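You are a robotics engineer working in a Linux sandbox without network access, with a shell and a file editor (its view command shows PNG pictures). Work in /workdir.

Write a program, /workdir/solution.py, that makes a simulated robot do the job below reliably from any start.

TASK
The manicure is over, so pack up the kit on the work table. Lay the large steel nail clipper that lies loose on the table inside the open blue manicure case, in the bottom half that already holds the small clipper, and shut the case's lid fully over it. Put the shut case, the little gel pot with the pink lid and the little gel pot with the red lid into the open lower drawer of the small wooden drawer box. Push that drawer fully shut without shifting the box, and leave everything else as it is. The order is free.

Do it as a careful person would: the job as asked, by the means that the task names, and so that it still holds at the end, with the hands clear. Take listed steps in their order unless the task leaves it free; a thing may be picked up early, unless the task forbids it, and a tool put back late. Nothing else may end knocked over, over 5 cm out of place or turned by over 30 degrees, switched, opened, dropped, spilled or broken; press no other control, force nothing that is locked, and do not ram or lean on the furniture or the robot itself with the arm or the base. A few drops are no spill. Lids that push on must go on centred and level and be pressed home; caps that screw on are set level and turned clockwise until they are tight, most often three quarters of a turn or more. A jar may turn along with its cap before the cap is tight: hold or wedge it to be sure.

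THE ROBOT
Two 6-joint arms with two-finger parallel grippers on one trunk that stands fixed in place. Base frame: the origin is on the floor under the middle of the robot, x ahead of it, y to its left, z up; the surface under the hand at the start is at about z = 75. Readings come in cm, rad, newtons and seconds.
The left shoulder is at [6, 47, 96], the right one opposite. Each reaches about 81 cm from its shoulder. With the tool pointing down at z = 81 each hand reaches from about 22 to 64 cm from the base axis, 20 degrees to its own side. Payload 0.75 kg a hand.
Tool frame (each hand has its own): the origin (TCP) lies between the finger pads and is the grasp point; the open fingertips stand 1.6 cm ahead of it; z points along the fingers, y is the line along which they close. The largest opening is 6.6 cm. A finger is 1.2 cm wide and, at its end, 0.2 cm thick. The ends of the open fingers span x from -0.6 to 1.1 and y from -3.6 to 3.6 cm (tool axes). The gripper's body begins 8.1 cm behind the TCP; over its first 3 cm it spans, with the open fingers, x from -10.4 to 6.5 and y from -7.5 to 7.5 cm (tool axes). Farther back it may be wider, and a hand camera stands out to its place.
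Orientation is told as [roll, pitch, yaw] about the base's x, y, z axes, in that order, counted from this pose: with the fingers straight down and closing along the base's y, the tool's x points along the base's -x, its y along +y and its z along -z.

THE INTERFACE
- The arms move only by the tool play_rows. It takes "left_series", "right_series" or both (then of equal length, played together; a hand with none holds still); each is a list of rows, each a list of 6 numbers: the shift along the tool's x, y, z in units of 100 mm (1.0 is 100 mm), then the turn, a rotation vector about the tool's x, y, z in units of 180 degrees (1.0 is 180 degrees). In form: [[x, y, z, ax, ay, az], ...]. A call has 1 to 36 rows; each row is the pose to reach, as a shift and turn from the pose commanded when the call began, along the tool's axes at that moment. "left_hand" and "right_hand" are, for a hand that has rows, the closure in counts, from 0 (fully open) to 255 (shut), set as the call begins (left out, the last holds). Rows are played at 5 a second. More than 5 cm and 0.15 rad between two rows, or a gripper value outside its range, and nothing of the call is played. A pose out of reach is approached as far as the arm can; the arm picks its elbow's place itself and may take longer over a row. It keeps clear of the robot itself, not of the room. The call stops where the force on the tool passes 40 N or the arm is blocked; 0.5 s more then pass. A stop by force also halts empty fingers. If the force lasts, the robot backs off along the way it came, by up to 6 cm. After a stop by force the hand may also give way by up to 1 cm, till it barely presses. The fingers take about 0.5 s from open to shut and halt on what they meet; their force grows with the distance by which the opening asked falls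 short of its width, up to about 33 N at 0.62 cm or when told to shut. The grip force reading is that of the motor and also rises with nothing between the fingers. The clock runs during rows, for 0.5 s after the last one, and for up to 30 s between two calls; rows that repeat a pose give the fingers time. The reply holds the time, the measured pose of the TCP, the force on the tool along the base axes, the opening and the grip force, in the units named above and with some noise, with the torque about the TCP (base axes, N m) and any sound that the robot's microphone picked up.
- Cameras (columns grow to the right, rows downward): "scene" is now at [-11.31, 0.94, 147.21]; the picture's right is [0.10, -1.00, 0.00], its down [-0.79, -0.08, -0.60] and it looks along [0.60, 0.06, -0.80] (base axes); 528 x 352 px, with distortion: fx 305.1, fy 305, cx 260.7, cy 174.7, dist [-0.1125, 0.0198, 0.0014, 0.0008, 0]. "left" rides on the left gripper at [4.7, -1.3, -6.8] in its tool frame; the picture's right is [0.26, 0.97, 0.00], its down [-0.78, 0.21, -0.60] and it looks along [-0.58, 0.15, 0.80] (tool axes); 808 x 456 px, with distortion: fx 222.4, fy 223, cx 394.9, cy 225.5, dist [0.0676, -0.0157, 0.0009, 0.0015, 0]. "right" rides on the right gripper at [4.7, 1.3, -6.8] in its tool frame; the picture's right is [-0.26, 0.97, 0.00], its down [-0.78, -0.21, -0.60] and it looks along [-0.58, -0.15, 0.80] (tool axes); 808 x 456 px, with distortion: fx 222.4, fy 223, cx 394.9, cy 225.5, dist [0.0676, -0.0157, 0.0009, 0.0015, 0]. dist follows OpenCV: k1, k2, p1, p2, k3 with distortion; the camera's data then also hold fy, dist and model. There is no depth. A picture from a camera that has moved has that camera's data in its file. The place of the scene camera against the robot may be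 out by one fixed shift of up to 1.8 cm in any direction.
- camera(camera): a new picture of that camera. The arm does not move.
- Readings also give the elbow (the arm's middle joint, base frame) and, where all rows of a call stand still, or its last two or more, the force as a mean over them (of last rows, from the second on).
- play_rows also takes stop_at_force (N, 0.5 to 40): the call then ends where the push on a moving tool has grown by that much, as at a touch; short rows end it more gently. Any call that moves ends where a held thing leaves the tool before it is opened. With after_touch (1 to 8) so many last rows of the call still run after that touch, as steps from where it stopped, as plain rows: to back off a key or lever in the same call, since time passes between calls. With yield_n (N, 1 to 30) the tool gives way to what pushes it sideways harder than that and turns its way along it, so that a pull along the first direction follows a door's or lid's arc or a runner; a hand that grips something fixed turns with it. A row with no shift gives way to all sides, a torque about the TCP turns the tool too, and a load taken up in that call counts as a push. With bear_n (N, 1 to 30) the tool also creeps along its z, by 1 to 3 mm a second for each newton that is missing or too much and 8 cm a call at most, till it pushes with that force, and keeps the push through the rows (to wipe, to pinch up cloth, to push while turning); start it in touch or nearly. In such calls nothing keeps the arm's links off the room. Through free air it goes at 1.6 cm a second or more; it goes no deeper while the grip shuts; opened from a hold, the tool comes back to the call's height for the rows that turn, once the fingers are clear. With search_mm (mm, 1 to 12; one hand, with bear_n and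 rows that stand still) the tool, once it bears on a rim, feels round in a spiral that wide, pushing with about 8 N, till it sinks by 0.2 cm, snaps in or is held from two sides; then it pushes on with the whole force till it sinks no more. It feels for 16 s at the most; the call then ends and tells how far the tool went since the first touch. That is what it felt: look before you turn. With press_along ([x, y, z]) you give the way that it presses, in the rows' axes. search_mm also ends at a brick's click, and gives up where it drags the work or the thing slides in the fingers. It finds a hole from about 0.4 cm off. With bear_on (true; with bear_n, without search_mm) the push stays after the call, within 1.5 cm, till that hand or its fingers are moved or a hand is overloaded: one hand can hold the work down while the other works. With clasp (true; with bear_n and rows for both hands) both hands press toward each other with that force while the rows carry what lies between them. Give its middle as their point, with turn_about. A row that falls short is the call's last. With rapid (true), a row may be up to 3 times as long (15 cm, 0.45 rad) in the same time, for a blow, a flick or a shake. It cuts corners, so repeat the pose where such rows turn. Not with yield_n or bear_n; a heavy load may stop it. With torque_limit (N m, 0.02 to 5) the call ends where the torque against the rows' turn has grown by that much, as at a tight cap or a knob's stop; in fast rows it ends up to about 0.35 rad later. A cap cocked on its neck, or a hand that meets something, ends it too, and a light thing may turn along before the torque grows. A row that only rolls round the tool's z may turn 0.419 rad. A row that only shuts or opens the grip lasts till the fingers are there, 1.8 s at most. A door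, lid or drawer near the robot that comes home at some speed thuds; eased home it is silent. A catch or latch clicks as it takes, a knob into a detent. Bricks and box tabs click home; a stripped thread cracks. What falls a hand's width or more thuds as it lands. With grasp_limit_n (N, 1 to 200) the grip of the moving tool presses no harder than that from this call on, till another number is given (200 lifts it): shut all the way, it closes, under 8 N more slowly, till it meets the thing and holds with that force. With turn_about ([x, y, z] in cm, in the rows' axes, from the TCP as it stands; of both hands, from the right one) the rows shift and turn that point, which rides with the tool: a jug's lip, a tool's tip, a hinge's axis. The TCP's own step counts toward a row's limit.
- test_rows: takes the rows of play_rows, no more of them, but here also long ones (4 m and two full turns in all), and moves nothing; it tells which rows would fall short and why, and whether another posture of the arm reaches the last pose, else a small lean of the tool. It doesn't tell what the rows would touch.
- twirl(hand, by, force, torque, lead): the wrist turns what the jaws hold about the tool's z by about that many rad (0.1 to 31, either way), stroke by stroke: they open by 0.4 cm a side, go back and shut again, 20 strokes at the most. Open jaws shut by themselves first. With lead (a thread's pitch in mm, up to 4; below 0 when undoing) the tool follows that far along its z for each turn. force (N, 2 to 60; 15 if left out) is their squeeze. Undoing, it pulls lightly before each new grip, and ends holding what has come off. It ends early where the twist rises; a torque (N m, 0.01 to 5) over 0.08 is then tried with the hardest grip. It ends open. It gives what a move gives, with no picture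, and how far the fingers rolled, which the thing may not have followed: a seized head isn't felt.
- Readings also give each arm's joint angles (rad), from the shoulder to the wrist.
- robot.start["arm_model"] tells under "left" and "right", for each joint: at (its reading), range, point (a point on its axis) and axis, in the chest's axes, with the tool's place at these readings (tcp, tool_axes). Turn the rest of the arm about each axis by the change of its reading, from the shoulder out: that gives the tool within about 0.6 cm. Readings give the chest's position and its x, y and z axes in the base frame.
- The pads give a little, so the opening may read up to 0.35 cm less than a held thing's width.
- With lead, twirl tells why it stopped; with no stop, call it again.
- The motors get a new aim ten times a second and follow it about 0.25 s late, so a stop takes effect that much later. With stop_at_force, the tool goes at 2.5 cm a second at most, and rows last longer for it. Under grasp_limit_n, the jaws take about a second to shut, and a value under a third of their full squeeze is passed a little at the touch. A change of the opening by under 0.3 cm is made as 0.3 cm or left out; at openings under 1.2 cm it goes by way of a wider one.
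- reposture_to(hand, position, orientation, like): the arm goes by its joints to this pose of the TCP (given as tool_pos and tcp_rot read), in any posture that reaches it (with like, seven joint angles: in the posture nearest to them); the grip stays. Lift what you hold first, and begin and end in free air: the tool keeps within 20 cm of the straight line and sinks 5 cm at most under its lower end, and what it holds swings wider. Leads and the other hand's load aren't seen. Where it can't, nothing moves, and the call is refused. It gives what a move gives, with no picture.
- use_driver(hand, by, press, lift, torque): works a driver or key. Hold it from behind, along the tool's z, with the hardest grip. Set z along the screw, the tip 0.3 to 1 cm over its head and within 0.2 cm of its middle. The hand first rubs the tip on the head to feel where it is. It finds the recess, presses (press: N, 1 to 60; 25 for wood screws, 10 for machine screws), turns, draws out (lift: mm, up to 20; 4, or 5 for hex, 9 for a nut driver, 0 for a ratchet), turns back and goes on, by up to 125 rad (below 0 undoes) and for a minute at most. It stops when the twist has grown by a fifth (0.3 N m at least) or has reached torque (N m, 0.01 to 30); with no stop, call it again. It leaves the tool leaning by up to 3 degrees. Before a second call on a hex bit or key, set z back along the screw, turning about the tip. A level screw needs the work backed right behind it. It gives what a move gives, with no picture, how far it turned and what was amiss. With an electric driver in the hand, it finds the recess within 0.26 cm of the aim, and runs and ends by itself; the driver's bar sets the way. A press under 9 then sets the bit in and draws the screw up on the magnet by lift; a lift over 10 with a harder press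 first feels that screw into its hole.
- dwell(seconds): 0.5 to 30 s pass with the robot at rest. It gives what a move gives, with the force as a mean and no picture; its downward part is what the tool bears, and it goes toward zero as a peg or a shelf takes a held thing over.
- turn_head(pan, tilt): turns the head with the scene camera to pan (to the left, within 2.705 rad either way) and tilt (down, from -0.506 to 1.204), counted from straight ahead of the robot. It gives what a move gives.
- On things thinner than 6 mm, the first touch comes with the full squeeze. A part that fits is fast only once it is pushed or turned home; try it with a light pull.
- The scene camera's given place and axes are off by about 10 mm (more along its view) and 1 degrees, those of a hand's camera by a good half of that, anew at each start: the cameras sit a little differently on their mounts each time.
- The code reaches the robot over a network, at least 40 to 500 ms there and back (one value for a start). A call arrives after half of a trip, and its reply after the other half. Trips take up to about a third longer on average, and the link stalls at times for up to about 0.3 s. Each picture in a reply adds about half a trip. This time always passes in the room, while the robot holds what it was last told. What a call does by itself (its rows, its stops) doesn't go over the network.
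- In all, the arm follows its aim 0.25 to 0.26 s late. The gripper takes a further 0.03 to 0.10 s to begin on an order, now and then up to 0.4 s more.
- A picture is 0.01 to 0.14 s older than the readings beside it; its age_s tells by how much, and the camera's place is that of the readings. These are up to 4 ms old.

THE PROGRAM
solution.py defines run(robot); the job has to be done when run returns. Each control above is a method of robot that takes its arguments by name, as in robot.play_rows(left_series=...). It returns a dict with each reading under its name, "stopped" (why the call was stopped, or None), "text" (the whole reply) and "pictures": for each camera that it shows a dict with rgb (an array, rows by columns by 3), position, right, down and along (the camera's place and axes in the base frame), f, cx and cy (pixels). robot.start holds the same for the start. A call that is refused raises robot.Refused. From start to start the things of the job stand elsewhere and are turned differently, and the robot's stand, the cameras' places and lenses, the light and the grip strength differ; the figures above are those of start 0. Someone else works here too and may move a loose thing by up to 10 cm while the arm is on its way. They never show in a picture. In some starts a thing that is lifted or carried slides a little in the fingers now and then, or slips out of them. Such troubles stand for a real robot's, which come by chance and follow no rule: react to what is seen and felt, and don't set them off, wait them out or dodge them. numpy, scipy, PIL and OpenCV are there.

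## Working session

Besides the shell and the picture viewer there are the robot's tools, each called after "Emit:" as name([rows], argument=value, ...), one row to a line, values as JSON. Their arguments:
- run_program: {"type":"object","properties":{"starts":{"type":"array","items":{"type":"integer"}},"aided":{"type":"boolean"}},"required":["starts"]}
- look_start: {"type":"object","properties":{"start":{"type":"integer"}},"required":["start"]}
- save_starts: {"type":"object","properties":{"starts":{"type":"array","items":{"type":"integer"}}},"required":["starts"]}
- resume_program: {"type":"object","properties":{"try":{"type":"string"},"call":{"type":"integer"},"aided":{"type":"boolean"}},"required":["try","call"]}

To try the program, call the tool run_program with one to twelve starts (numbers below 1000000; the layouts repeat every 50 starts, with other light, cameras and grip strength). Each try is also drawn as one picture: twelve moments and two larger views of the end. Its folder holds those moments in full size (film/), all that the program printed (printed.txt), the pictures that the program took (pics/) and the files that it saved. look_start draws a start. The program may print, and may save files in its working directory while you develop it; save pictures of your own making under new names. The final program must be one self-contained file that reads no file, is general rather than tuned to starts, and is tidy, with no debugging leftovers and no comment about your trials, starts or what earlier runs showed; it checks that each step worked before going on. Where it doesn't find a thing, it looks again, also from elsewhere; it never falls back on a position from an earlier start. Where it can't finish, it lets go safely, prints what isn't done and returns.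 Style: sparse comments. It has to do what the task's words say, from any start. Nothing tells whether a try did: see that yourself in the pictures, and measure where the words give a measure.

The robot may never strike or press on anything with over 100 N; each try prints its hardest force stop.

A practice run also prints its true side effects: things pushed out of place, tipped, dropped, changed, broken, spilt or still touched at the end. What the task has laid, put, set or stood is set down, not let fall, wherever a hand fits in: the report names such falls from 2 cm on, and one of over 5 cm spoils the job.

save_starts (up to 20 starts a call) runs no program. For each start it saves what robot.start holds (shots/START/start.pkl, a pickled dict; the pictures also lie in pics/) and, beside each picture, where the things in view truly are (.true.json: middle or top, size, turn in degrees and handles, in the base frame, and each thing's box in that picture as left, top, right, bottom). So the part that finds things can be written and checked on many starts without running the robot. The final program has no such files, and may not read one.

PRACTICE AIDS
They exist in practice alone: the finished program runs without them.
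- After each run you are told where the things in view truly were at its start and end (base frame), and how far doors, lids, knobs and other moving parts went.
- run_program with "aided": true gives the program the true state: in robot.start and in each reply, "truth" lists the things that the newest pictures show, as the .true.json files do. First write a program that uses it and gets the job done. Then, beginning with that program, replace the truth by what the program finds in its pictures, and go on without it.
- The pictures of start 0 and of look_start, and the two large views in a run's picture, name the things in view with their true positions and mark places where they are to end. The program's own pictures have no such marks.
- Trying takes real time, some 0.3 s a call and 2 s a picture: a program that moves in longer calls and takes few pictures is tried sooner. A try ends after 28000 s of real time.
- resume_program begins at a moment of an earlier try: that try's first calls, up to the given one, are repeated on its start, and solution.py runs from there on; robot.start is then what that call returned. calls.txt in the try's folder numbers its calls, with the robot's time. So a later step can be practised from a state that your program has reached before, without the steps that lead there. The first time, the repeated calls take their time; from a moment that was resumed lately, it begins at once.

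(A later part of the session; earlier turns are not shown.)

```bash
cd /workdir/dev; cat src/30_view.py src/40_case.py
```

```text
class View:
    """A picture with its camera."""

    def __init__(self, picture):
        self.rgb = np.asarray(picture["rgb"])
        self.t = np.array(picture["position"], float)
        u, _, v = np.linalg.svd(np.column_stack([picture["right"], picture["down"], picture["along"]]))
        self.R = u @ v
        self.f = np.array([picture["f"], picture.get("fy", picture["f"])])
        self.c = np.array([picture["cx"], picture["cy"]])
        self.dist = np.array(picture.get("dist", np.zeros(5)))
        self.tcp, self.tool, self.opening, self.load = self.t, None, None, None
        self.spread = np.array([0.015, 0.015, 0.8])
        self.smooth = cv2.GaussianBlur(self.rgb.astype(np.float32), (0, 0), 0.7)

    def shifted(self, turn, shift):
        view, Q = copy.copy(self), rot_vec(turn)
        view.R, view.t, view.tcp = Q @ self.R, self.tcp + Q @ (self.t - self.tcp) + shift, self.tcp + shift
        view.tool = None if self.tool is None else Q @ self.tool
        return view

    def fixed(self, fix):
        return self.shifted(at(fix, 0.0), fix[2] * UP)

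    def lens(self, x, y):
        k1, k2, p1, p2 = self.dist[:4]
        r = np.minimum(x * x + y * y, 4.2)
        return 1 + k1 * r + k2 * r * r, 2 * p1 * x * y + p2 * (r + 2 * x * x), p1 * (r + 2 * y * y) + 2 * p2 * x * y

    def project(self, points):
        X = (points - self.t) @ self.R
        z = np.maximum(X[..., 2], 0.05)
        x, y = X[..., 0] / z, X[..., 1] / z
        k, dx, dy = self.lens(x, y)
        return np.stack([x * k + dx, y * k + dy], -1) * self.f + self.c

    def rays(self, uv):
        m = (np.asarray(uv, float) - self.c) / self.f
        x, y = m[..., 0], m[..., 1]
        for _ in range(10):
            k, dx, dy = self.lens(x, y)
            x, y = (m[..., 0] - dx) / k, (m[..., 1] - dy) / k
        return np.stack([x, y, np.ones_like(x)], -1) @ self.R.T

    def on_level(self, uv, z):
        rays = self.rays(uv)
        return self.t + rays * ((z - self.t[2]) / np.minimum(rays[..., 2], -1e-3))[..., None]

    def scale(self, points):
        """Pixels to a centimetre at these points."""
        return self.f[0] / np.maximum((points - self.t) @ self.R[:, 2], 1.0)

    def tip_pose(self):
        return self.tcp + self.tool @ TIP, self.tool

    def shows(self, points, margin=0.0):
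        """Whether points lie in the picture and not behind the hand's own fingers or their load."""
        uv = self.project(points)
        inside = (uv > 2).all(-1) & (uv < np.array(self.rgb.shape[1::-1]) - 3).all(-1) & ((points - self.t) @ self.R[:, 2] > 1)
        if self.tool is None:
            return inside
        eye, X = (self.t - self.tcp) @ self.tool, (points - self.tcp) @ self.tool
        for z in np.arange(1.6, -4.5, -0.4):
            back = 1.6 - z
            cut = eye + (X - eye) * ((z - eye[2]) / np.maximum(X[..., 2] - eye[2], 1e-3))[..., None]
            across = np.abs(cut[..., 1]) - self.opening / 2
            inside &= ~((X[..., 2] > z) & (across > -0.08 - margin) & (across < 0.3 + 0.5 * back + margin)
                        & (cut[..., 0] > -0.1 - 0.36 * back - margin) & (cut[..., 0] < 1.05 + 0.2 * back + margin))
        if self.load is not None:
            place, axes, blocks = self.load
            inside &= ~behind_blocks((X - place) @ axes, (eye - place) @ axes, blocks)
        return inside

    def normals(self, points, tangents):
        uv = self.project(points)
        along = unit(self.project(points + 0.05 * tangents) - uv)
        return uv, np.column_stack([along[:, 1], -along[:, 0]])

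    def table_colour(self):
        pixels = self.smooth[::4, ::4].reshape(-1, 3)
        r, g, b = pixels.T
        wood = (r > 1.2 * g) & (g > 1.15 * b) & (r > 45)
        return np.median(pixels[wood], axis=0) if wood.sum() > 200 else np.array([140.0, 80.0, 45.0])


def sample(image, uv):
    return map_coordinates(image, [uv[..., 1], uv[..., 0]], order=1, mode="nearest")


def peak(offsets, response):
    i = np.clip(response.argmax(1), 1, len(offsets) - 2)
    a, b, c = (response[np.arange(len(i)), i + k] for k in (-1, 0, 1))
    return offsets[i] + np.clip((a - c) / np.minimum(2 * (a - 2 * b + c), -1e-9), -1, 1) * (offsets[1] - offsets[0]), b


def profile(image, uv, normals, offsets):
    return sample(image, uv[:, None] + offsets[..., None] * normals[:, None])


def find_steps(image, uv, normals, reach, rising=True):
    """Offset and size of the steepest step of the image along each normal."""
    offsets = np.arange(-reach, reach + 0.01, 0.5)
    rise = profile(image, uv, normals, offsets + 1) - profile(image, uv, normals, offsets - 1)
    return peak(offsets, rise if rising else np.abs(rise))


def find_ridges(image, uv, normals, widths, reach):
    """Offset and height of the best bright line of the given width along each normal."""
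    offsets = np.linspace(-reach, reach, 33)
    taps = ((-1, -0.5), (-0.3, 1 / 3), (0, 1 / 3), (0.3, 1 / 3), (1, -0.5))
    return peak(offsets, sum(k * profile(image, uv, normals, offsets + o * widths[:, None]) for o, k in taps))


def align(pixels, x, start, spread, uv, normals, offset, weight, noise):
    """Fit x so that pixels(x) lie on the edges found. Also gives how many points agree."""
    found, weight, count = uv + offset[:, None] * normals, np.clip(weight, 0, 1), len(uv)

    def misfit(x):
        return np.r_[((pixels(x) - found) * normals).sum(1) * weight / noise, (x - start) / spread]

    def loss(z):
        rho = np.array([z, np.ones_like(z), np.zeros_like(z)])
        rho[:, :count] = np.log1p(z[:count]), 1 / (1 + z[:count]), -1 / (1 + z[:count]) ** 2
        return rho

    result = least_squares(misfit, x, x_scale=2 * spread, max_nfev=12, loss=loss)
    return result.x, (weight * (np.abs(result.fun[:count]) < 1.8)).sum()


def polyline(corners, spacing, trim=0.0):
    points, tangents = [], []
    for a, b in zip(corners, corners[1:]):
        length = np.linalg.norm(b - a)
        for s in np.linspace(trim, length - trim, max(2, int(length / spacing))):
            points.append(a + unit(b - a) * s)
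            tangents.append(unit(b - a))
    return np.array(points), np.array(tangents)


def nominal_mount(sign):
    along, right = unit(np.array([-0.5772, -0.1535 * sign, 0.802])), np.array([-0.2565 * sign, 0.9665, 0.0])
    right = unit(right - along * (along @ right))
    return np.array([4.73, 1.26 * sign, -6.76]), np.column_stack([right, np.cross(along, right), along])


def find_mount(pictures, sign):
    """Where the hand camera sits in the tool frame, from the outline of the open fingers."""
    view = View(pictures[0])
    view.t, view.R = nominal_mount(sign)
    view.tcp = view.t
    red = np.max([np.asarray(p["rgb"])[..., 0] for p in pictures], axis=0).astype(np.float32)
    image = np.minimum(cv2.GaussianBlur(red, (0, 0), 0.8), 0.8 * view.table_colour()[0])
    image /= image.max()
    outlines = [polyline(FINGER_OUTLINE * [1, 1, 1], 0.2, 0.12), polyline((FINGER_OUTLINE * [1, -1, 1])[::-1], 0.2, 0.12)]
    points, tangents = (np.vstack(part) for part in zip(*outlines))
    tangents = -tangents
    shifts = np.mgrid[-1.5:1.51:0.125, -1.2:1.21:0.12, -1.8:1.81:0.2].reshape(3, -1).T
    normals, uv = view.normals(points, tangents)[1], view.project(points - shifts[:, None])
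    contrast = np.clip(sample(image, uv + 3 * normals) - sample(image, uv - 3 * normals), -0.35, 0.35).mean(1)
    x = np.r_[shifts[contrast.argmax()], 0, 0, 0]
    for reach in (5, 3, 3):
        uv, normals = view.shifted(x[3:], x[:3]).normals(points, tangents)
        offset, size = find_steps(image, uv, normals, reach)
        found, weight = uv + offset[:, None] * normals, np.clip(size / 0.15, 0, 1)

        def misfit(x):
            gap = ((view.shifted(x[3:], x[:3]).project(points) - found) * normals).sum(1)
            return np.r_[gap * weight / 0.5, x[:3] / 0.5, x[3:] / 0.008]

        x = least_squares(misfit, x, loss="soft_l1").x
    best = view.shifted(x[3:], x[:3])
    return (best.t, best.R), np.mean((np.abs(offset) < 1) & (weight > 0.5))
CASE_HALF = np.array([5.25, 3.0])
HINGE = np.array([0.0, 3.1, 0.0])


def rounded_outline(half_x, half_y, radius, spacing):
    """Points and outward normals round a rectangle with round corners."""
    points, normals = [], []
    for k, (sx, sy) in enumerate(((1, 1), (-1, 1), (-1, -1), (1, -1))):
        corner = np.array([sx * (half_x - radius), sy * (half_y - radius), 0.0])
        for a in np.linspace(0, np.pi / 2, max(2, round(1.57 * radius / spacing)), endpoint=False) + k * np.pi / 2:
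            points.append(corner + radius * heading(a))
            normals.append(heading(a))
        n, length = heading((k + 1) * np.pi / 2), 2 * ((half_x, half_y)[k % 2] - radius)
        for s in np.linspace(0, length, max(1, round(length / spacing)), endpoint=False):
            points.append(corner + radius * n + s * np.cross(UP, n))
            normals.append(n)
    return np.array(points), np.array(normals)


RIM, RIM_NORMALS = rounded_outline(5.05, 2.81, 1.15, 0.35)
LINING = np.array([[x, y, 0.0] for x in (-3.8, -1.3, 1.3, 3.8) for y in (-1.7, 0.0, 1.7)])


@dataclass(eq=False)
class Case:
    """Its frame lies in the joint between the halves, with y toward the hinge."""
    xy: np.ndarray
    yaw: float
    lid: float = 92 * DEG
    rock: float = 3.6 * DEG
    floor: float = TABLE
    score: float = 0.0

    def axes(self):
        return rot_z(self.yaw) @ rot_x(-self.rock)

    def origin(self):
        return at(self.xy, self.floor + 1.0 + 2.8 * abs(np.sin(self.rock)))

    def world(self, points):
        return np.asarray(points) @ self.axes().T + self.origin()

    def local(self, points):
        return (points - self.origin()) @ self.axes()

    def on_lid(self, points):
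        return (np.asarray(points) - HINGE) @ rot_x(-self.lid).T + HINGE

    def is_shut(self):
        return self.lid < 8 * DEG

    def covers(self, xy):
        return bool((np.abs(self.local(at(xy, self.floor + 1))[:2]) < CASE_HALF).all())

    def place(self, grip):
        """A pose given in the case's frame, with the case taken as level."""
        return self.world(grip[0]), rot_z(self.yaw) @ grip[1]

    def solid(self):
        lid = self.on_lid(grid([-5.25, 5.25], [-3, 3], [0, 1.1]))
        return Solid(self.origin(), self.yaw, np.array([[[-5.25, -3.5, -1], [5.25, 3.3, 0]], [at(lid.min(0), -1), lid.max(0)]]))

    def rims(self):
        along = np.cross(UP, RIM_NORMALS)
        points = np.vstack([RIM - 0.2 * UP, self.on_lid(RIM + 0.15 * UP)])
        return self.world(points), np.vstack([along, along @ rot_x(-self.lid).T]) @ self.axes().T

    def rims_in_sight(self, eye):
        """Which rim points neither the lid hides nor the hinge blurs."""
        Q = rot_x(-self.lid)
        e, p = (self.local(eye) - HINGE) @ Q + HINGE, (RIM - 0.2 * UP - HINGE) @ Q + HINGE
        bottom, lid = (RIM[:, 1] < 2.6) | (np.abs(RIM[:, 0]) > 3.2), RIM[:, 1] < 1.6
        for z in (0.0, 0.9):
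            share = (z - e[2]) / (p[:, 2] - e[2] + 1e-9)
            cut = e + (p - e) * share[:, None]
            bottom &= ~((share > 0) & (share < 1) & (np.abs(cut[:, :2]) < CASE_HALF + 0.1).all(1))
        if e[2] > -2:
            facing = (unit(e - RIM) * RIM_NORMALS).sum(1)
            lid &= facing > (0.85 if e[2] > 1 else 0.3)
        return np.r_[bottom, lid]


def metal_image(view):
    return np.minimum(view.smooth.min(2) / view.table_colour()[0], 0.85)


def fit_open_case(view, guess, metal=None):
    """Refine a case by its bright rims. Gives it and the lean and height that the view lacks."""
    metal = metal_image(view) if metal is None else metal
    start = np.r_[guess.xy, guess.yaw, guess.lid, guess.rock, 0, 0, 0]
    spread = np.r_[5, 5, 1, 8 * DEG, 1.2 * DEG, view.spread]
    x = start.copy()
    for reach in (0.6, 0.4, 0.3, 0.25):
        case, seen = Case(x[:2], *x[2:5]), view.fixed(x[5:])
        points, tangents = case.rims()
        use = case.rims_in_sight(seen.t) & seen.shows(points, 0.1)
        if use.sum() < 25:
            return Case(x[:2], *x[2:5]), x[5:]
        uv, normals = seen.normals(points[use], tangents[use])
        scale = seen.scale(points[use])
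        offset, height = find_ridges(metal, uv, normals, np.maximum(0.38 * scale, 2.2), reach * np.median(scale) + 0.7)

        def pixels(x):
            return view.fixed(x[5:]).project(Case(x[:2], *x[2:5]).rims()[0][use])

        x, good = align(pixels, x, start, spread / 2, uv, normals, offset, (height - 0.08) / 0.15, 0.3 + 0.03 * scale)
    return Case(x[:2], *x[2:5], score=good / (use.sum() + 20)), x[5:]


def find_open_case(view, near, radius, lid=92 * DEG):
    """Search round a place for the open case."""
    metal = metal_image(view)
    pixels = view.scale(at(near, TABLE + 1))
    ridge = cv2.GaussianBlur(metal, (0, 0), 0.2 * pixels) - cv2.GaussianBlur(metal, (0, 0), 0.7 * pixels)
    ridge = np.clip(ridge / 0.1, -0.5, 1)
    dark = np.clip((0.55 - view.smooth[..., 0] / view.table_colour()[0]) / 0.15, -1, 1)
    shifts = np.mgrid[-radius:radius + 0.01:0.33, -radius:radius + 0.01:0.33, 0:1].reshape(3, -1).T
    centres = at(near, TABLE + 1) + shifts
    shifts = shifts[(cv2.blur(dark, (int(2 * pixels) + 1,) * 2) > -0.5)[tuple(clipped(view, centres).T[::-1])]]
    if not len(shifts):
        return Case(np.array(near[:2]), 0.0), np.zeros(3)
    ranked = []
    for yaw in np.arange(-np.pi, np.pi, 6 * DEG):
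        case = Case(np.array(near[:2]), yaw, lid)
        rims = case.rims()[0][case.rims_in_sight(view.t)][::3]
        lining = case.world(np.vstack([LINING - 0.6 * UP, case.on_lid(LINING + 0.7 * UP)]))
        score = sample(ridge, view.project(rims + shifts[:, None])).sum(1)
        score += 0.6 * sample(dark, view.project(lining + shifts[:, None])).sum(1)
        ranked.append((score.max(), yaw, near[:2] + shifts[score.argmax(), :2]))
    picks = []
    for _, yaw, xy in sorted(ranked, key=lambda r: -r[0]):
        if len(picks) < 3 and all(abs(wrap(yaw - p.yaw)) > 20 * DEG for p in picks):
            picks.append(Case(xy, yaw, lid))
    return max((fit_open_case(view, p, metal) for p in picks), key=lambda r: r[0].score)


def clipped(view, points):
    return np.clip(view.project(points), 0, np.array(view.rgb.shape[1::-1]) - 1).astype(int)


SHELL, SHELL_NORMALS = rounded_outline(*CASE_HALF, 1.35, 0.3)
SHELL_PROFILE = np.array([[0.12, -0.8], [0.0, -0.35], [0.0, 0.35], [0.12, 0.8], [0.3, 1.0]])


def wood_image(view):
    wood = view.table_colour()
    return (view.smooth[..., 0] - view.smooth[..., 2]) / (wood[0] - wood[2])


def shut_outline(case, eye):
    """The shut case's silhouette from eye, in its own frame, leaving out hinge and clasp."""
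    edge = SHELL[:, None] - SHELL_NORMALS[:, None] * SHELL_PROFILE[:, :1] + UP * SHELL_PROFILE[:, 1:]
    sight = edge - case.local(eye)
    outward = (sight * SHELL_NORMALS[:, None]).sum(-1) / -sight[..., 2]
    points = edge[np.arange(len(edge)), outward.argmax(1)]
    hinge = (SHELL[:, 1] > 2.5) & (np.abs(SHELL[:, 0]) < 3.3)
    clasp = (SHELL[:, 1] < -2.5) & (np.abs(SHELL[:, 0]) < 1.0)
    return points[~hinge & ~clasp], np.cross(UP, SHELL_NORMALS)[~hinge & ~clasp]


def fit_shut_case(view, guess):
    wood = wood_image(view)
    start = np.r_[guess.xy, guess.yaw, 0, 0, 0]
    spread = np.r_[5, 5, 1, view.spread]
    x = start.copy()

    def make(x):
        return replace(guess, xy=x[:2], yaw=x[2])

    for reach in (0.7, 0.4, 0.25, 0.2):
        case, seen = make(x), view.fixed(x[3:])
        local, tangents = shut_outline(case, seen.t)
        use = seen.shows(case.world(local), 0.15)
        if use.sum() < 15:
            return replace(case, score=0.0), x[3:]
        points = case.world(local[use])
        uv, normals = seen.normals(points, tangents[use] @ case.axes().T)
        normals *= np.sign(((seen.project(case.world(1.1 * local[use] * [1, 1, 1 / 1.1])) - uv) * normals).sum(1))[:, None]
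        scale = seen.scale(points)
        offset, size = find_steps(wood, uv, normals, np.ceil(reach * np.median(scale)))

        def pixels(x):
            return view.fixed(x[3:]).project(make(x).world(local[use]))

        x, good = align(pixels, x, start, spread / 2, uv, normals, offset, (size - 0.04) / 0.1, 0.3 + 0.04 * scale)
    return replace(make(x), score=good / (use.sum() + 8)), x[3:]
```

```bash
cd /workdir/dev; cat src/50_small.py src/55_drawer.py
```

```text
class TopView:
    """A picture laid out flat on a level, x along the columns and y along the rows."""

    def __init__(self, view, low, high, z, cell):
        self.low, self.cell = np.array(low[:2], float), cell
        x, y = np.meshgrid(np.arange(low[0], high[0], cell), np.arange(low[1], high[1], cell))
        self.points = np.stack([x, y, np.full_like(x, z)], -1)
        uv = view.project(self.points).astype(np.float32)
        self.rgb = cv2.remap(view.smooth, uv[..., 0], uv[..., 1], cv2.INTER_LINEAR, borderMode=cv2.BORDER_REPLICATE)
        self.valid = view.shows(self.points, 0.1)

    def kernel(self, size):
        return cv2.getStructuringElement(cv2.MORPH_ELLIPSE, (int(size / self.cell) | 1,) * 2)

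    def blobs(self, mask, smallest, largest):
        count, labels, stats, _ = cv2.connectedComponentsWithStats(mask.astype(np.uint8))
        return [labels == i for i in range(1, count) if smallest < stats[i, cv2.CC_STAT_AREA] * self.cell ** 2 < largest]

    def around(self, blob, gap, width):
        blob = blob.astype(np.uint8)
        return cv2.dilate(blob, self.kernel(2 * (gap + width))) > cv2.dilate(blob, self.kernel(2 * gap))


def warmth(rgb):
    """High for wood, near zero for steel, black and white."""
    return (rgb[..., 0] - rgb[..., 2]) / (rgb.sum(-1) + 12)


CLIPPER_BLOCK = np.array([[[-2.6, -0.65, 0.0], [2.6, 0.65, 0.7]]])


@dataclass(eq=False)
class Clipper:
    xy: np.ndarray
    yaw: float = 0.0
    score: float = 0.0

    def solid(self):
        return Solid(at(self.xy, TABLE), self.yaw, CLIPPER_BLOCK)


def find_clippers(view, low, high):
    """Steel things of the large clipper's shape on the bare table, the likeliest first."""
    pixels = view.scale(at((low + high) / 2, TABLE))
    top = TopView(view, low - 5, high + 5, TABLE + 0.35, float(np.clip(0.6 / pixels, 0.06, 0.15)))
    warm, wood = warmth(top.rgb), view.table_colour()
    ground = cv2.morphologyEx(cv2.GaussianBlur(warm, (0, 0), 0.12 / top.cell), cv2.MORPH_CLOSE, top.kernel(2.6))
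    steel = (warm < 0.62 * ground) & (ground > 0.3 * warmth(wood)) & top.valid
    found = []
    for blob in top.blobs(cv2.morphologyEx(steel.astype(np.uint8), cv2.MORPH_CLOSE, top.kernel(0.3)), 2.0, 13.0):
        points = top.points[blob][:, :2]
        centre = points.mean(0)
        variances, axes = np.linalg.eigh(np.cov(points.T))
        width, length = np.sqrt(12 * variances)
        along = (points - centre) @ axes[:, 1]
        ends = np.percentile(along, [1, 99])
        axis = axes[:, 1] * (1 if ends.sum() < 0 else -1)
        ring = top.around(blob, 0.35, 0.4)
        bare = np.mean((warm[ring] > 0.7 * ground[ring]) & (ground[ring] > 0.3 * warmth(wood)) & top.valid[ring])
        shine = np.percentile(top.rgb[blob].min(-1), 75) / wood[0]
        fault = ((length - 5.0) / 0.8) ** 2 + ((width - 1.15) / (0.3 + 0.6 / pixels)) ** 2 + ((1 - bare) / 0.25) ** 2
        fault += (max(0.0, 0.5 - shine) / 0.12) ** 2
        middle = centre + axes[:, 1] * ends.mean()
        found.append(Clipper(middle, np.arctan2(axis[1], axis[0]), np.exp(-fault / 4)))
    return sorted(found, key=lambda c: -c.score)


def find_shut_case(view, near, radius, floor):
    """Search round a case's last place for a dark patch of its shape. Keeps the hinge on the likelier side."""
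    top = TopView(view, near.xy - radius - 7, near.xy + radius + 7, floor + 1.6, 0.2)
    dark = np.clip((0.45 - warmth(top.rgb) / warmth(view.table_colour())) / 0.2, -1, 1) * top.valid
    offsets = grid(*[np.arange(-35, 36) * top.cell] * 2)[:, ::-1]
    allowed = np.linalg.norm(top.points[..., :2] - near.xy, axis=-1) <= radius
    options = []
    for yaw in near.yaw + np.arange(-90, 90, 5) * DEG:
        beyond = np.abs(offsets @ rot_z(yaw)[:2, :2]) - CASE_HALF + 1.35
        depth = np.linalg.norm(np.maximum(beyond, 0), axis=1) - 1.35
        shape = np.where(depth < 0, 1.0, -1.5 * (depth < 1.0)).reshape(71, 71)
        match = np.where(allowed, cv2.filter2D(dark.astype(np.float32), -1, shape, borderType=cv2.BORDER_CONSTANT), -np.inf)
        options.append((-match.max(), top.points.reshape(-1, 3)[match.argmax(), :2], yaw))
    _, xy, yaw = least(options)
    return fit_shut_case(view, Case(xy, yaw, 0.0, 0.0, floor))


def clipper_in_case(view, case):
    """The large clipper if it shows in the bottom half, with a score that tells if it lies flat and clear of the rim."""
    cell = 0.1
    x, y = np.meshgrid(np.arange(-4.55, 4.6, cell), np.arange(-2.35, 0.65, cell))
    points = case.world(np.stack([x, y, np.full_like(x, -0.35)], -1))
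    steel = sample(view.smooth[..., 1], view.project(points)) > 0.75 * view.table_colour()[1]
    steel &= view.shows(points) & (np.hypot(np.maximum(np.abs(x) - 3.7, 0), np.maximum(-y - 1.5, 0)) < 0.85)
    steel = cv2.morphologyEx(steel.astype(np.uint8), cv2.MORPH_CLOSE, np.ones((3, 5)))
    count, labels, stats, _ = cv2.connectedComponentsWithStats(cv2.morphologyEx(steel, cv2.MORPH_OPEN, np.ones((4, 4))))
    if count < 2 or stats[1:, cv2.CC_STAT_AREA].max() * cell ** 2 < 2.0:
        return None
    blob = labels == 1 + stats[1:, cv2.CC_STAT_AREA].argmax()
    flat = np.column_stack([x[blob], y[blob]])
    axis = np.linalg.eigh(np.cov(flat.T))[1][:, 1]
    along = flat @ axis
    middle = flat.mean(0) + axis * ((along.min() + along.max()) / 2 - along.mean())
    tips = middle + np.outer([-2.5, 2.5], axis)
    inside = (np.abs(tips[:, 0]) < 4.6).all() and (tips[:, 1] > -2.3).all() and (tips[:, 1] < 0.5).all()
    return Clipper(case.world(at(middle, 0.0))[:2], case.yaw + np.arctan2(axis[1], axis[0]), float(inside))
HALF_BOX, HALF_INSIDE, HALF_WALLS, PANEL = 13.5, 10.8, 11.25, 0.8
PANEL_FOOT, FLOOR, WALL_TOP, PANEL_TOP, LINTEL, SEAM, BOX_TOP = (TABLE + h for h in (0.6, 1.6, 5.9, 6.7, 7.1, 13.35, 14.2))
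PER_EDGE = 16


def along_edges(ends):
    """Points and directions on the edges between pairs of corners."""
    ends = np.array(ends, float)
    points = ends[:, :1] + (ends[:, 1:] - ends[:, :1]) * np.linspace(0.05, 0.95, PER_EDGE)[:, None]
    return points.reshape(-1, 3), np.repeat(unit(ends[:, 1] - ends[:, 0]), PER_EDGE, axis=0)


@dataclass(eq=False)
class Drawer:
    """Its frame lies under the middle of the box's front, with x into the box."""
    xy: np.ndarray
    yaw: float = 0.0
    out: float = 14.0
    score: float = 0.0

    def world(self, points):
        return np.asarray(points) @ rot_z(self.yaw).T + at(self.xy, 0.0)

    def local(self, points):
        return (points - at(self.xy, 0.0)) @ rot_z(self.yaw)

    def holds(self, xy):
        x, y, _ = self.local(at(xy, 0.0))
        return PANEL - self.out < x < 3.5 and abs(y) < HALF_INSIDE

    def blocks(self):
        """Low and high corners of the box, the panel, the two side walls and the floor."""
        f = -self.out
        return np.array([[[0, -HALF_BOX, LINTEL], [19, HALF_BOX, BOX_TOP]],
                         [[f, -HALF_BOX, PANEL_FOOT], [f + PANEL, HALF_BOX, PANEL_TOP]],
                         [[f + PANEL, HALF_INSIDE, FLOOR], [3.4, HALF_WALLS, WALL_TOP]],
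                         [[f + PANEL, -HALF_WALLS, FLOOR], [3.4, -HALF_INSIDE, WALL_TOP]],
                         [[f + PANEL, -HALF_WALLS, FLOOR - 0.4], [3.4, HALF_WALLS, FLOOR]]])

    def solid(self):
        """The box and drawer, and the crowded parts of the table beside and behind them."""
        kept_out = [[[0, -HALF_BOX, TABLE], [19, HALF_BOX, LINTEL]], [[11, -90, TABLE], [40, -HALF_BOX, TABLE + 24]],
                    [[-5, HALF_BOX + 3, TABLE], [30, 60, TABLE + 6.5]]]
        return Solid(at(self.xy, 0.0), self.yaw, np.vstack([self.blocks()[:4], kept_out]))

    def edges(self):
        """Points on its edges and their directions; the pale inside lies right of the first five."""
        f, i, w, b = -self.out, PANEL - self.out, HALF_WALLS, HALF_BOX
        ends = [([i, w, WALL_TOP], [0, w, WALL_TOP]), ([0, -w, WALL_TOP], [i, -w, WALL_TOP]), ([0, 9, LINTEL], [0, -9, LINTEL]),
                ([i, -10, PANEL_TOP], [i, 10, PANEL_TOP]), ([i, -10, FLOOR], [i, 10, FLOOR]),
                ([f, -b, PANEL_TOP], [f, b, PANEL_TOP]), ([0, -b, BOX_TOP], [0, b, BOX_TOP])]
        for side in (1, -1):
            ends += [([i, side * HALF_INSIDE, z], [0, side * HALF_INSIDE, z]) for z in (WALL_TOP, FLOOR)]
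            ends += [([f, side * b, TABLE + 1], [f, side * b, PANEL_TOP]), ([0, side * b, LINTEL], [0, side * b, BOX_TOP])]
        return along_edges(ends)

    def front_edges(self):
        """The same for the nearly shut drawer: four edges of the upper panel, then four of its own."""
        f, b, top = -self.out, HALF_BOX, PANEL_TOP + 0.25
        ends = [([0, b, LINTEL], [0, -b, LINTEL]), ([0, -b, SEAM], [0, b, SEAM])]
        ends += [([0, y, LINTEL], [0, y, SEAM]) for y in (b, -b)]
        ends += [([f + PANEL, -10, top], [f + PANEL, 10, top]), ([f, -b, PANEL_FOOT], [f, b, PANEL_FOOT])]
        return along_edges(ends + [([f, y, PANEL_FOOT], [f, y, PANEL_TOP]) for y in (b, -b)])

    def pale_border(self, eye):
        x, y, _ = self.local(eye)
        ahead = x < PANEL - self.out
        return np.repeat([y < HALF_WALLS + 1, y > -HALF_WALLS - 1, x < -1, ahead, not ahead] + [False] * 10, PER_EDGE)


def hue_image(view, rgb=None):
    """Zero for the table's wood, above it toward yellow and below it toward red and pink."""
    def hue(c):
        return (c[..., 1] - c[..., 2]) / np.maximum(c[..., 0] - c[..., 2], 6)
    return hue(view.smooth if rgb is None else rgb) - hue(view.table_colour())


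def shifted_onto_pale(view, drawer, pale, radius):
    """The place within radius at which the drawer's border best encloses pale wood."""
    local, tangents = drawer.edges()
    use = drawer.pale_border(view.t) & view.shows(drawer.world(local), 0.3)
    shifts = np.mgrid[-radius:radius + 0.01:0.4, -radius:radius + 0.01:0.4, 0:1].reshape(3, -1).T
    inner, outer = (view.project(drawer.world(local[use] + k * np.cross(tangents[use], UP)) + shifts[:, None]) for k in (0.6, -0.4))
    contrast = np.clip(sample(pale, inner) - sample(pale, outer), -0.2, 0.3).sum(1) - 0.02 * (shifts ** 2).sum(1)
    return drawer.xy + shifts[contrast.argmax(), :2]


def fit_drawer(view, guess, radius=2.4, out_spread=1.0):
    """Refine the drawer: roughly by the border of its pale inside, then by all of its edges."""
    pale = np.clip(hue_image(view), -0.12, 0.2) * 3
    light = np.log(view.smooth[..., 1] + 8)
    start = np.r_[shifted_onto_pale(view, guess, pale, radius), guess.yaw, guess.out, 0, 0, 0]
    spread = np.r_[5, 5, 0.3, out_spread, view.spread]
    x = start.copy()
    for reach, rough in ((1.0, True), (0.6, True), (0.45, False), (0.3, False), (0.2, False)):
        drawer, seen = Drawer(x[:2], *x[2:4]), view.fixed(x[4:])
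        local, tangents = drawer.edges()
        use = seen.shows(drawer.world(local), 0.25) & ~behind_blocks(local, drawer.local(seen.t), drawer.blocks())
        if rough:
            use &= drawer.pale_border(seen.t)
        if use.sum() < 16:
            return replace(guess, score=0.0), np.zeros(3)
        points = drawer.world(local[use])
        uv, normals = seen.normals(points, tangents[use] @ rot_z(drawer.yaw).T)
        scale = seen.scale(points)
        offset, size = find_steps(pale if rough else light, uv, -normals, np.ceil(reach * np.median(scale)), rough)
        noise, firmness = (0.5 + 0.08 * scale, 8) if rough else (0.3 + 0.03 * scale, 3)

        def pixels(x):
            trial = Drawer(x[:2], *x[2:4])
            return view.fixed(x[4:]).project(trial.world(trial.edges()[0][use]))

        x, good = align(pixels, x, start, spread / firmness, uv, -normals, offset, (size - 0.03) / 0.08, noise)
    return Drawer(x[:2], *x[2:4], score=good / (use.sum() + 20)), x[4:]


FRONT_EDGE = np.repeat(np.arange(8), PER_EDGE)
BESIDE_GAP = np.isin(FRONT_EDGE, [0, 1, 4])


def fit_front(view, guess):
    """Measure the nearly shut drawer: first the upper panel's place, then how far the lower one stands out."""
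    light = np.log(view.smooth[..., 1] + 8)
    spread = np.r_[5, 5, 0.3, 1, view.spread]

    def strength(seen, drawer, use, shifts, width):
        local, tangents = drawer.front_edges()
        use = use & seen.shows(drawer.world(local), 1.0)
        points = drawer.world(local[use])
        normals, uv = seen.normals(points, tangents[use] @ rot_z(drawer.yaw).T)[1], seen.project(points + shifts[:, None])
        step = sample(light, uv + width * normals) - sample(light, uv - width * normals)
        return np.where(BESIDE_GAP[use], np.clip(step, -0.3, 1), np.minimum(np.abs(step), 0.3)).sum(1)

    def refine(x, part, reaches):
        start = np.r_[x[:4], 0, 0, 0]
        for reach in reaches:
            drawer, seen = Drawer(x[:2], *x[2:4]), view.fixed(x[4:])
            local, tangents = drawer.front_edges()
            use = part & seen.shows(drawer.world(local), 0.4)
            if use.sum() < PER_EDGE:
                return x, 0.0
            points = drawer.world(local[use])
            (uv, normals), scale = seen.normals(points, tangents[use] @ rot_z(drawer.yaw).T), seen.scale(points)
            steps = [find_steps(light, uv, normals, np.ceil(reach * np.median(scale)), rising) for rising in (True, False)]
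            offset, size = np.where(BESIDE_GAP[use], *steps)

            def pixels(x):
                trial = Drawer(x[:2], *x[2:4])
                return view.fixed(x[4:]).project(trial.world(trial.front_edges()[0][use]))

            x, good = align(pixels, x, start, spread / 3, uv, normals, offset, (size - 0.03) / 0.08, 0.3 + 0.03 * scale)
        return x, good / (use.sum() + 20)

    shifts, options = grid(np.arange(-2.7, 2.71, 0.15), np.arange(-2.0, 2.01, 0.2), [0]), []
    for yaw in guess.yaw + np.arange(-5, 6) * DEG:
        match = strength(view, replace(guess, yaw=yaw), np.isin(FRONT_EDGE, [0, 2, 3]), shifts, 3)
        options.append((-match.max(), np.r_[guess.xy + shifts[match.argmax(), :2], yaw, 0, 0, 0, 0]))
    box = refine(least(options)[1], FRONT_EDGE < 4, (0.6, 0.3))[0]
    options = []
    for outs, part in ((np.arange(0, 0.85, 0.1), FRONT_EDGE != 4), (np.arange(1, 6, 0.1), FRONT_EDGE >= 0)):
        out = max(outs, key=lambda out: strength(view.fixed(box[4:]), Drawer(box[:2], box[2], out), part, np.zeros((1, 3)), 1.5)[0])
        x, score = refine(np.r_[box[:3], out, box[4:]], part, (0.3, 0.2, 0.15))
        options.append(Drawer(x[:2], *x[2:4], score=score))
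    return max(options, key=lambda drawer: drawer.score)


def find_drawers(view, low, high):
    top = TopView(view, low, high, PANEL_TOP, 0.3)
    hue = hue_image(view, cv2.GaussianBlur(top.rgb, (0, 0), 1.5))
    pale = (hue > 0.06) & (hue < 0.35) & (warmth(top.rgb) > 0.12) & top.valid
    found = []
    for blob in top.blobs(cv2.morphologyEx(pale.astype(np.uint8), cv2.MORPH_OPEN, top.kernel(2.0)), 120, 420):
        centre, sides, angle = cv2.minAreaRect(top.points[blob][:, :2].astype(np.float32))
        yaw = wrap(angle * DEG + (np.pi / 2 if sides[0] > sides[1] else 0), np.pi)
        guess = Drawer(np.array(centre) + heading(yaw)[:2] * min(sides) / 2, yaw, min(sides) + PANEL)
        found.append(fit_drawer(view, guess)[0])
    return sorted(found, key=lambda d: -d.score)


POT_RADIUS, POT_HEIGHT = 1.9, 2.4
POT_BLOCKS = np.array([[[-x, -y, 0], [x, y, POT_HEIGHT]] for x, y in ((1.5, 1.5), (1.9, 0.8), (0.8, 1.9))])


@dataclass(eq=False)
class Pot:
    xy: np.ndarray
    floor: float = TABLE
    score: float = 0.0

    def solid(self):
        return Solid(at(self.xy, self.floor), 0.0, POT_BLOCKS)

    def held(self, yaw, tilt):
        """The pose of a hand whose pads lie on the lid's rim."""
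        R = pointing(yaw, tilt)
        return at(self.xy, self.floor + 1.95) + 1.15 * R[:, 2], R


def find_pots(view, low, high, floor=TABLE):
    """Round pink and red lids of a gel pot's size, the likeliest first."""
    pixels = view.scale(at((low + high) / 2, floor))
    top = TopView(view, low - 4, high + 4, floor + POT_HEIGHT - 0.4, float(np.clip(0.6 / pixels, 0.08, 0.2)))
    r, g, b = np.moveaxis(top.rgb, -1, 0)
    wood = view.table_colour()
    rosy = (hue_image(view, top.rgb) < -0.27) & (r > 1.2 * g) & (r > b) & (r > 0.33 * wood[0]) & top.valid
    found = []
    for blob in top.blobs(cv2.morphologyEx(rosy.astype(np.uint8), cv2.MORPH_OPEN, top.kernel(0.6)), 4.0, 24.0):
        points = top.points[blob][:, :2]
        radii = 2 * np.sqrt(np.linalg.eigvalsh(np.cov(points.T)))
        whole = top.valid[top.around(blob, 0.0, 0.3)].mean()
        fault = ((radii - [POT_RADIUS, POT_RADIUS + 0.2]) ** 2).sum() / (0.3 + 0.8 / pixels) ** 2 + ((1 - whole) / 0.15) ** 2
        found.append(Pot(points.mean(0), floor, np.exp(-fault / 4)))
    return sorted(found, key=lambda p: -p.score)


def find_dark_patches(view, low, high):
    """Middles and long axes of dark patches of about the case's size that lie on wood."""
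    top = TopView(view, low - 8, high + 8, TABLE + 1.5, 0.25)
    wood = view.table_colour()
    dark = ((warmth(top.rgb) < 0.4 * warmth(wood)) | (top.rgb[..., 0] < 0.3 * wood[0])) & top.valid
    found = []
    for blob in top.blobs(cv2.morphologyEx(dark.astype(np.uint8), cv2.MORPH_OPEN, top.kernel(2.2)), 25, 200):
        points = top.points[blob][:, :2]
        if np.median(top.rgb[blob].max(-1)) < 0.85 * wood[0]:
            axis = np.linalg.eigh(np.cov(points.T))[1][:, 1]
            found.append((points.mean(0), np.arctan2(axis[1], axis[0])))
    return found
```

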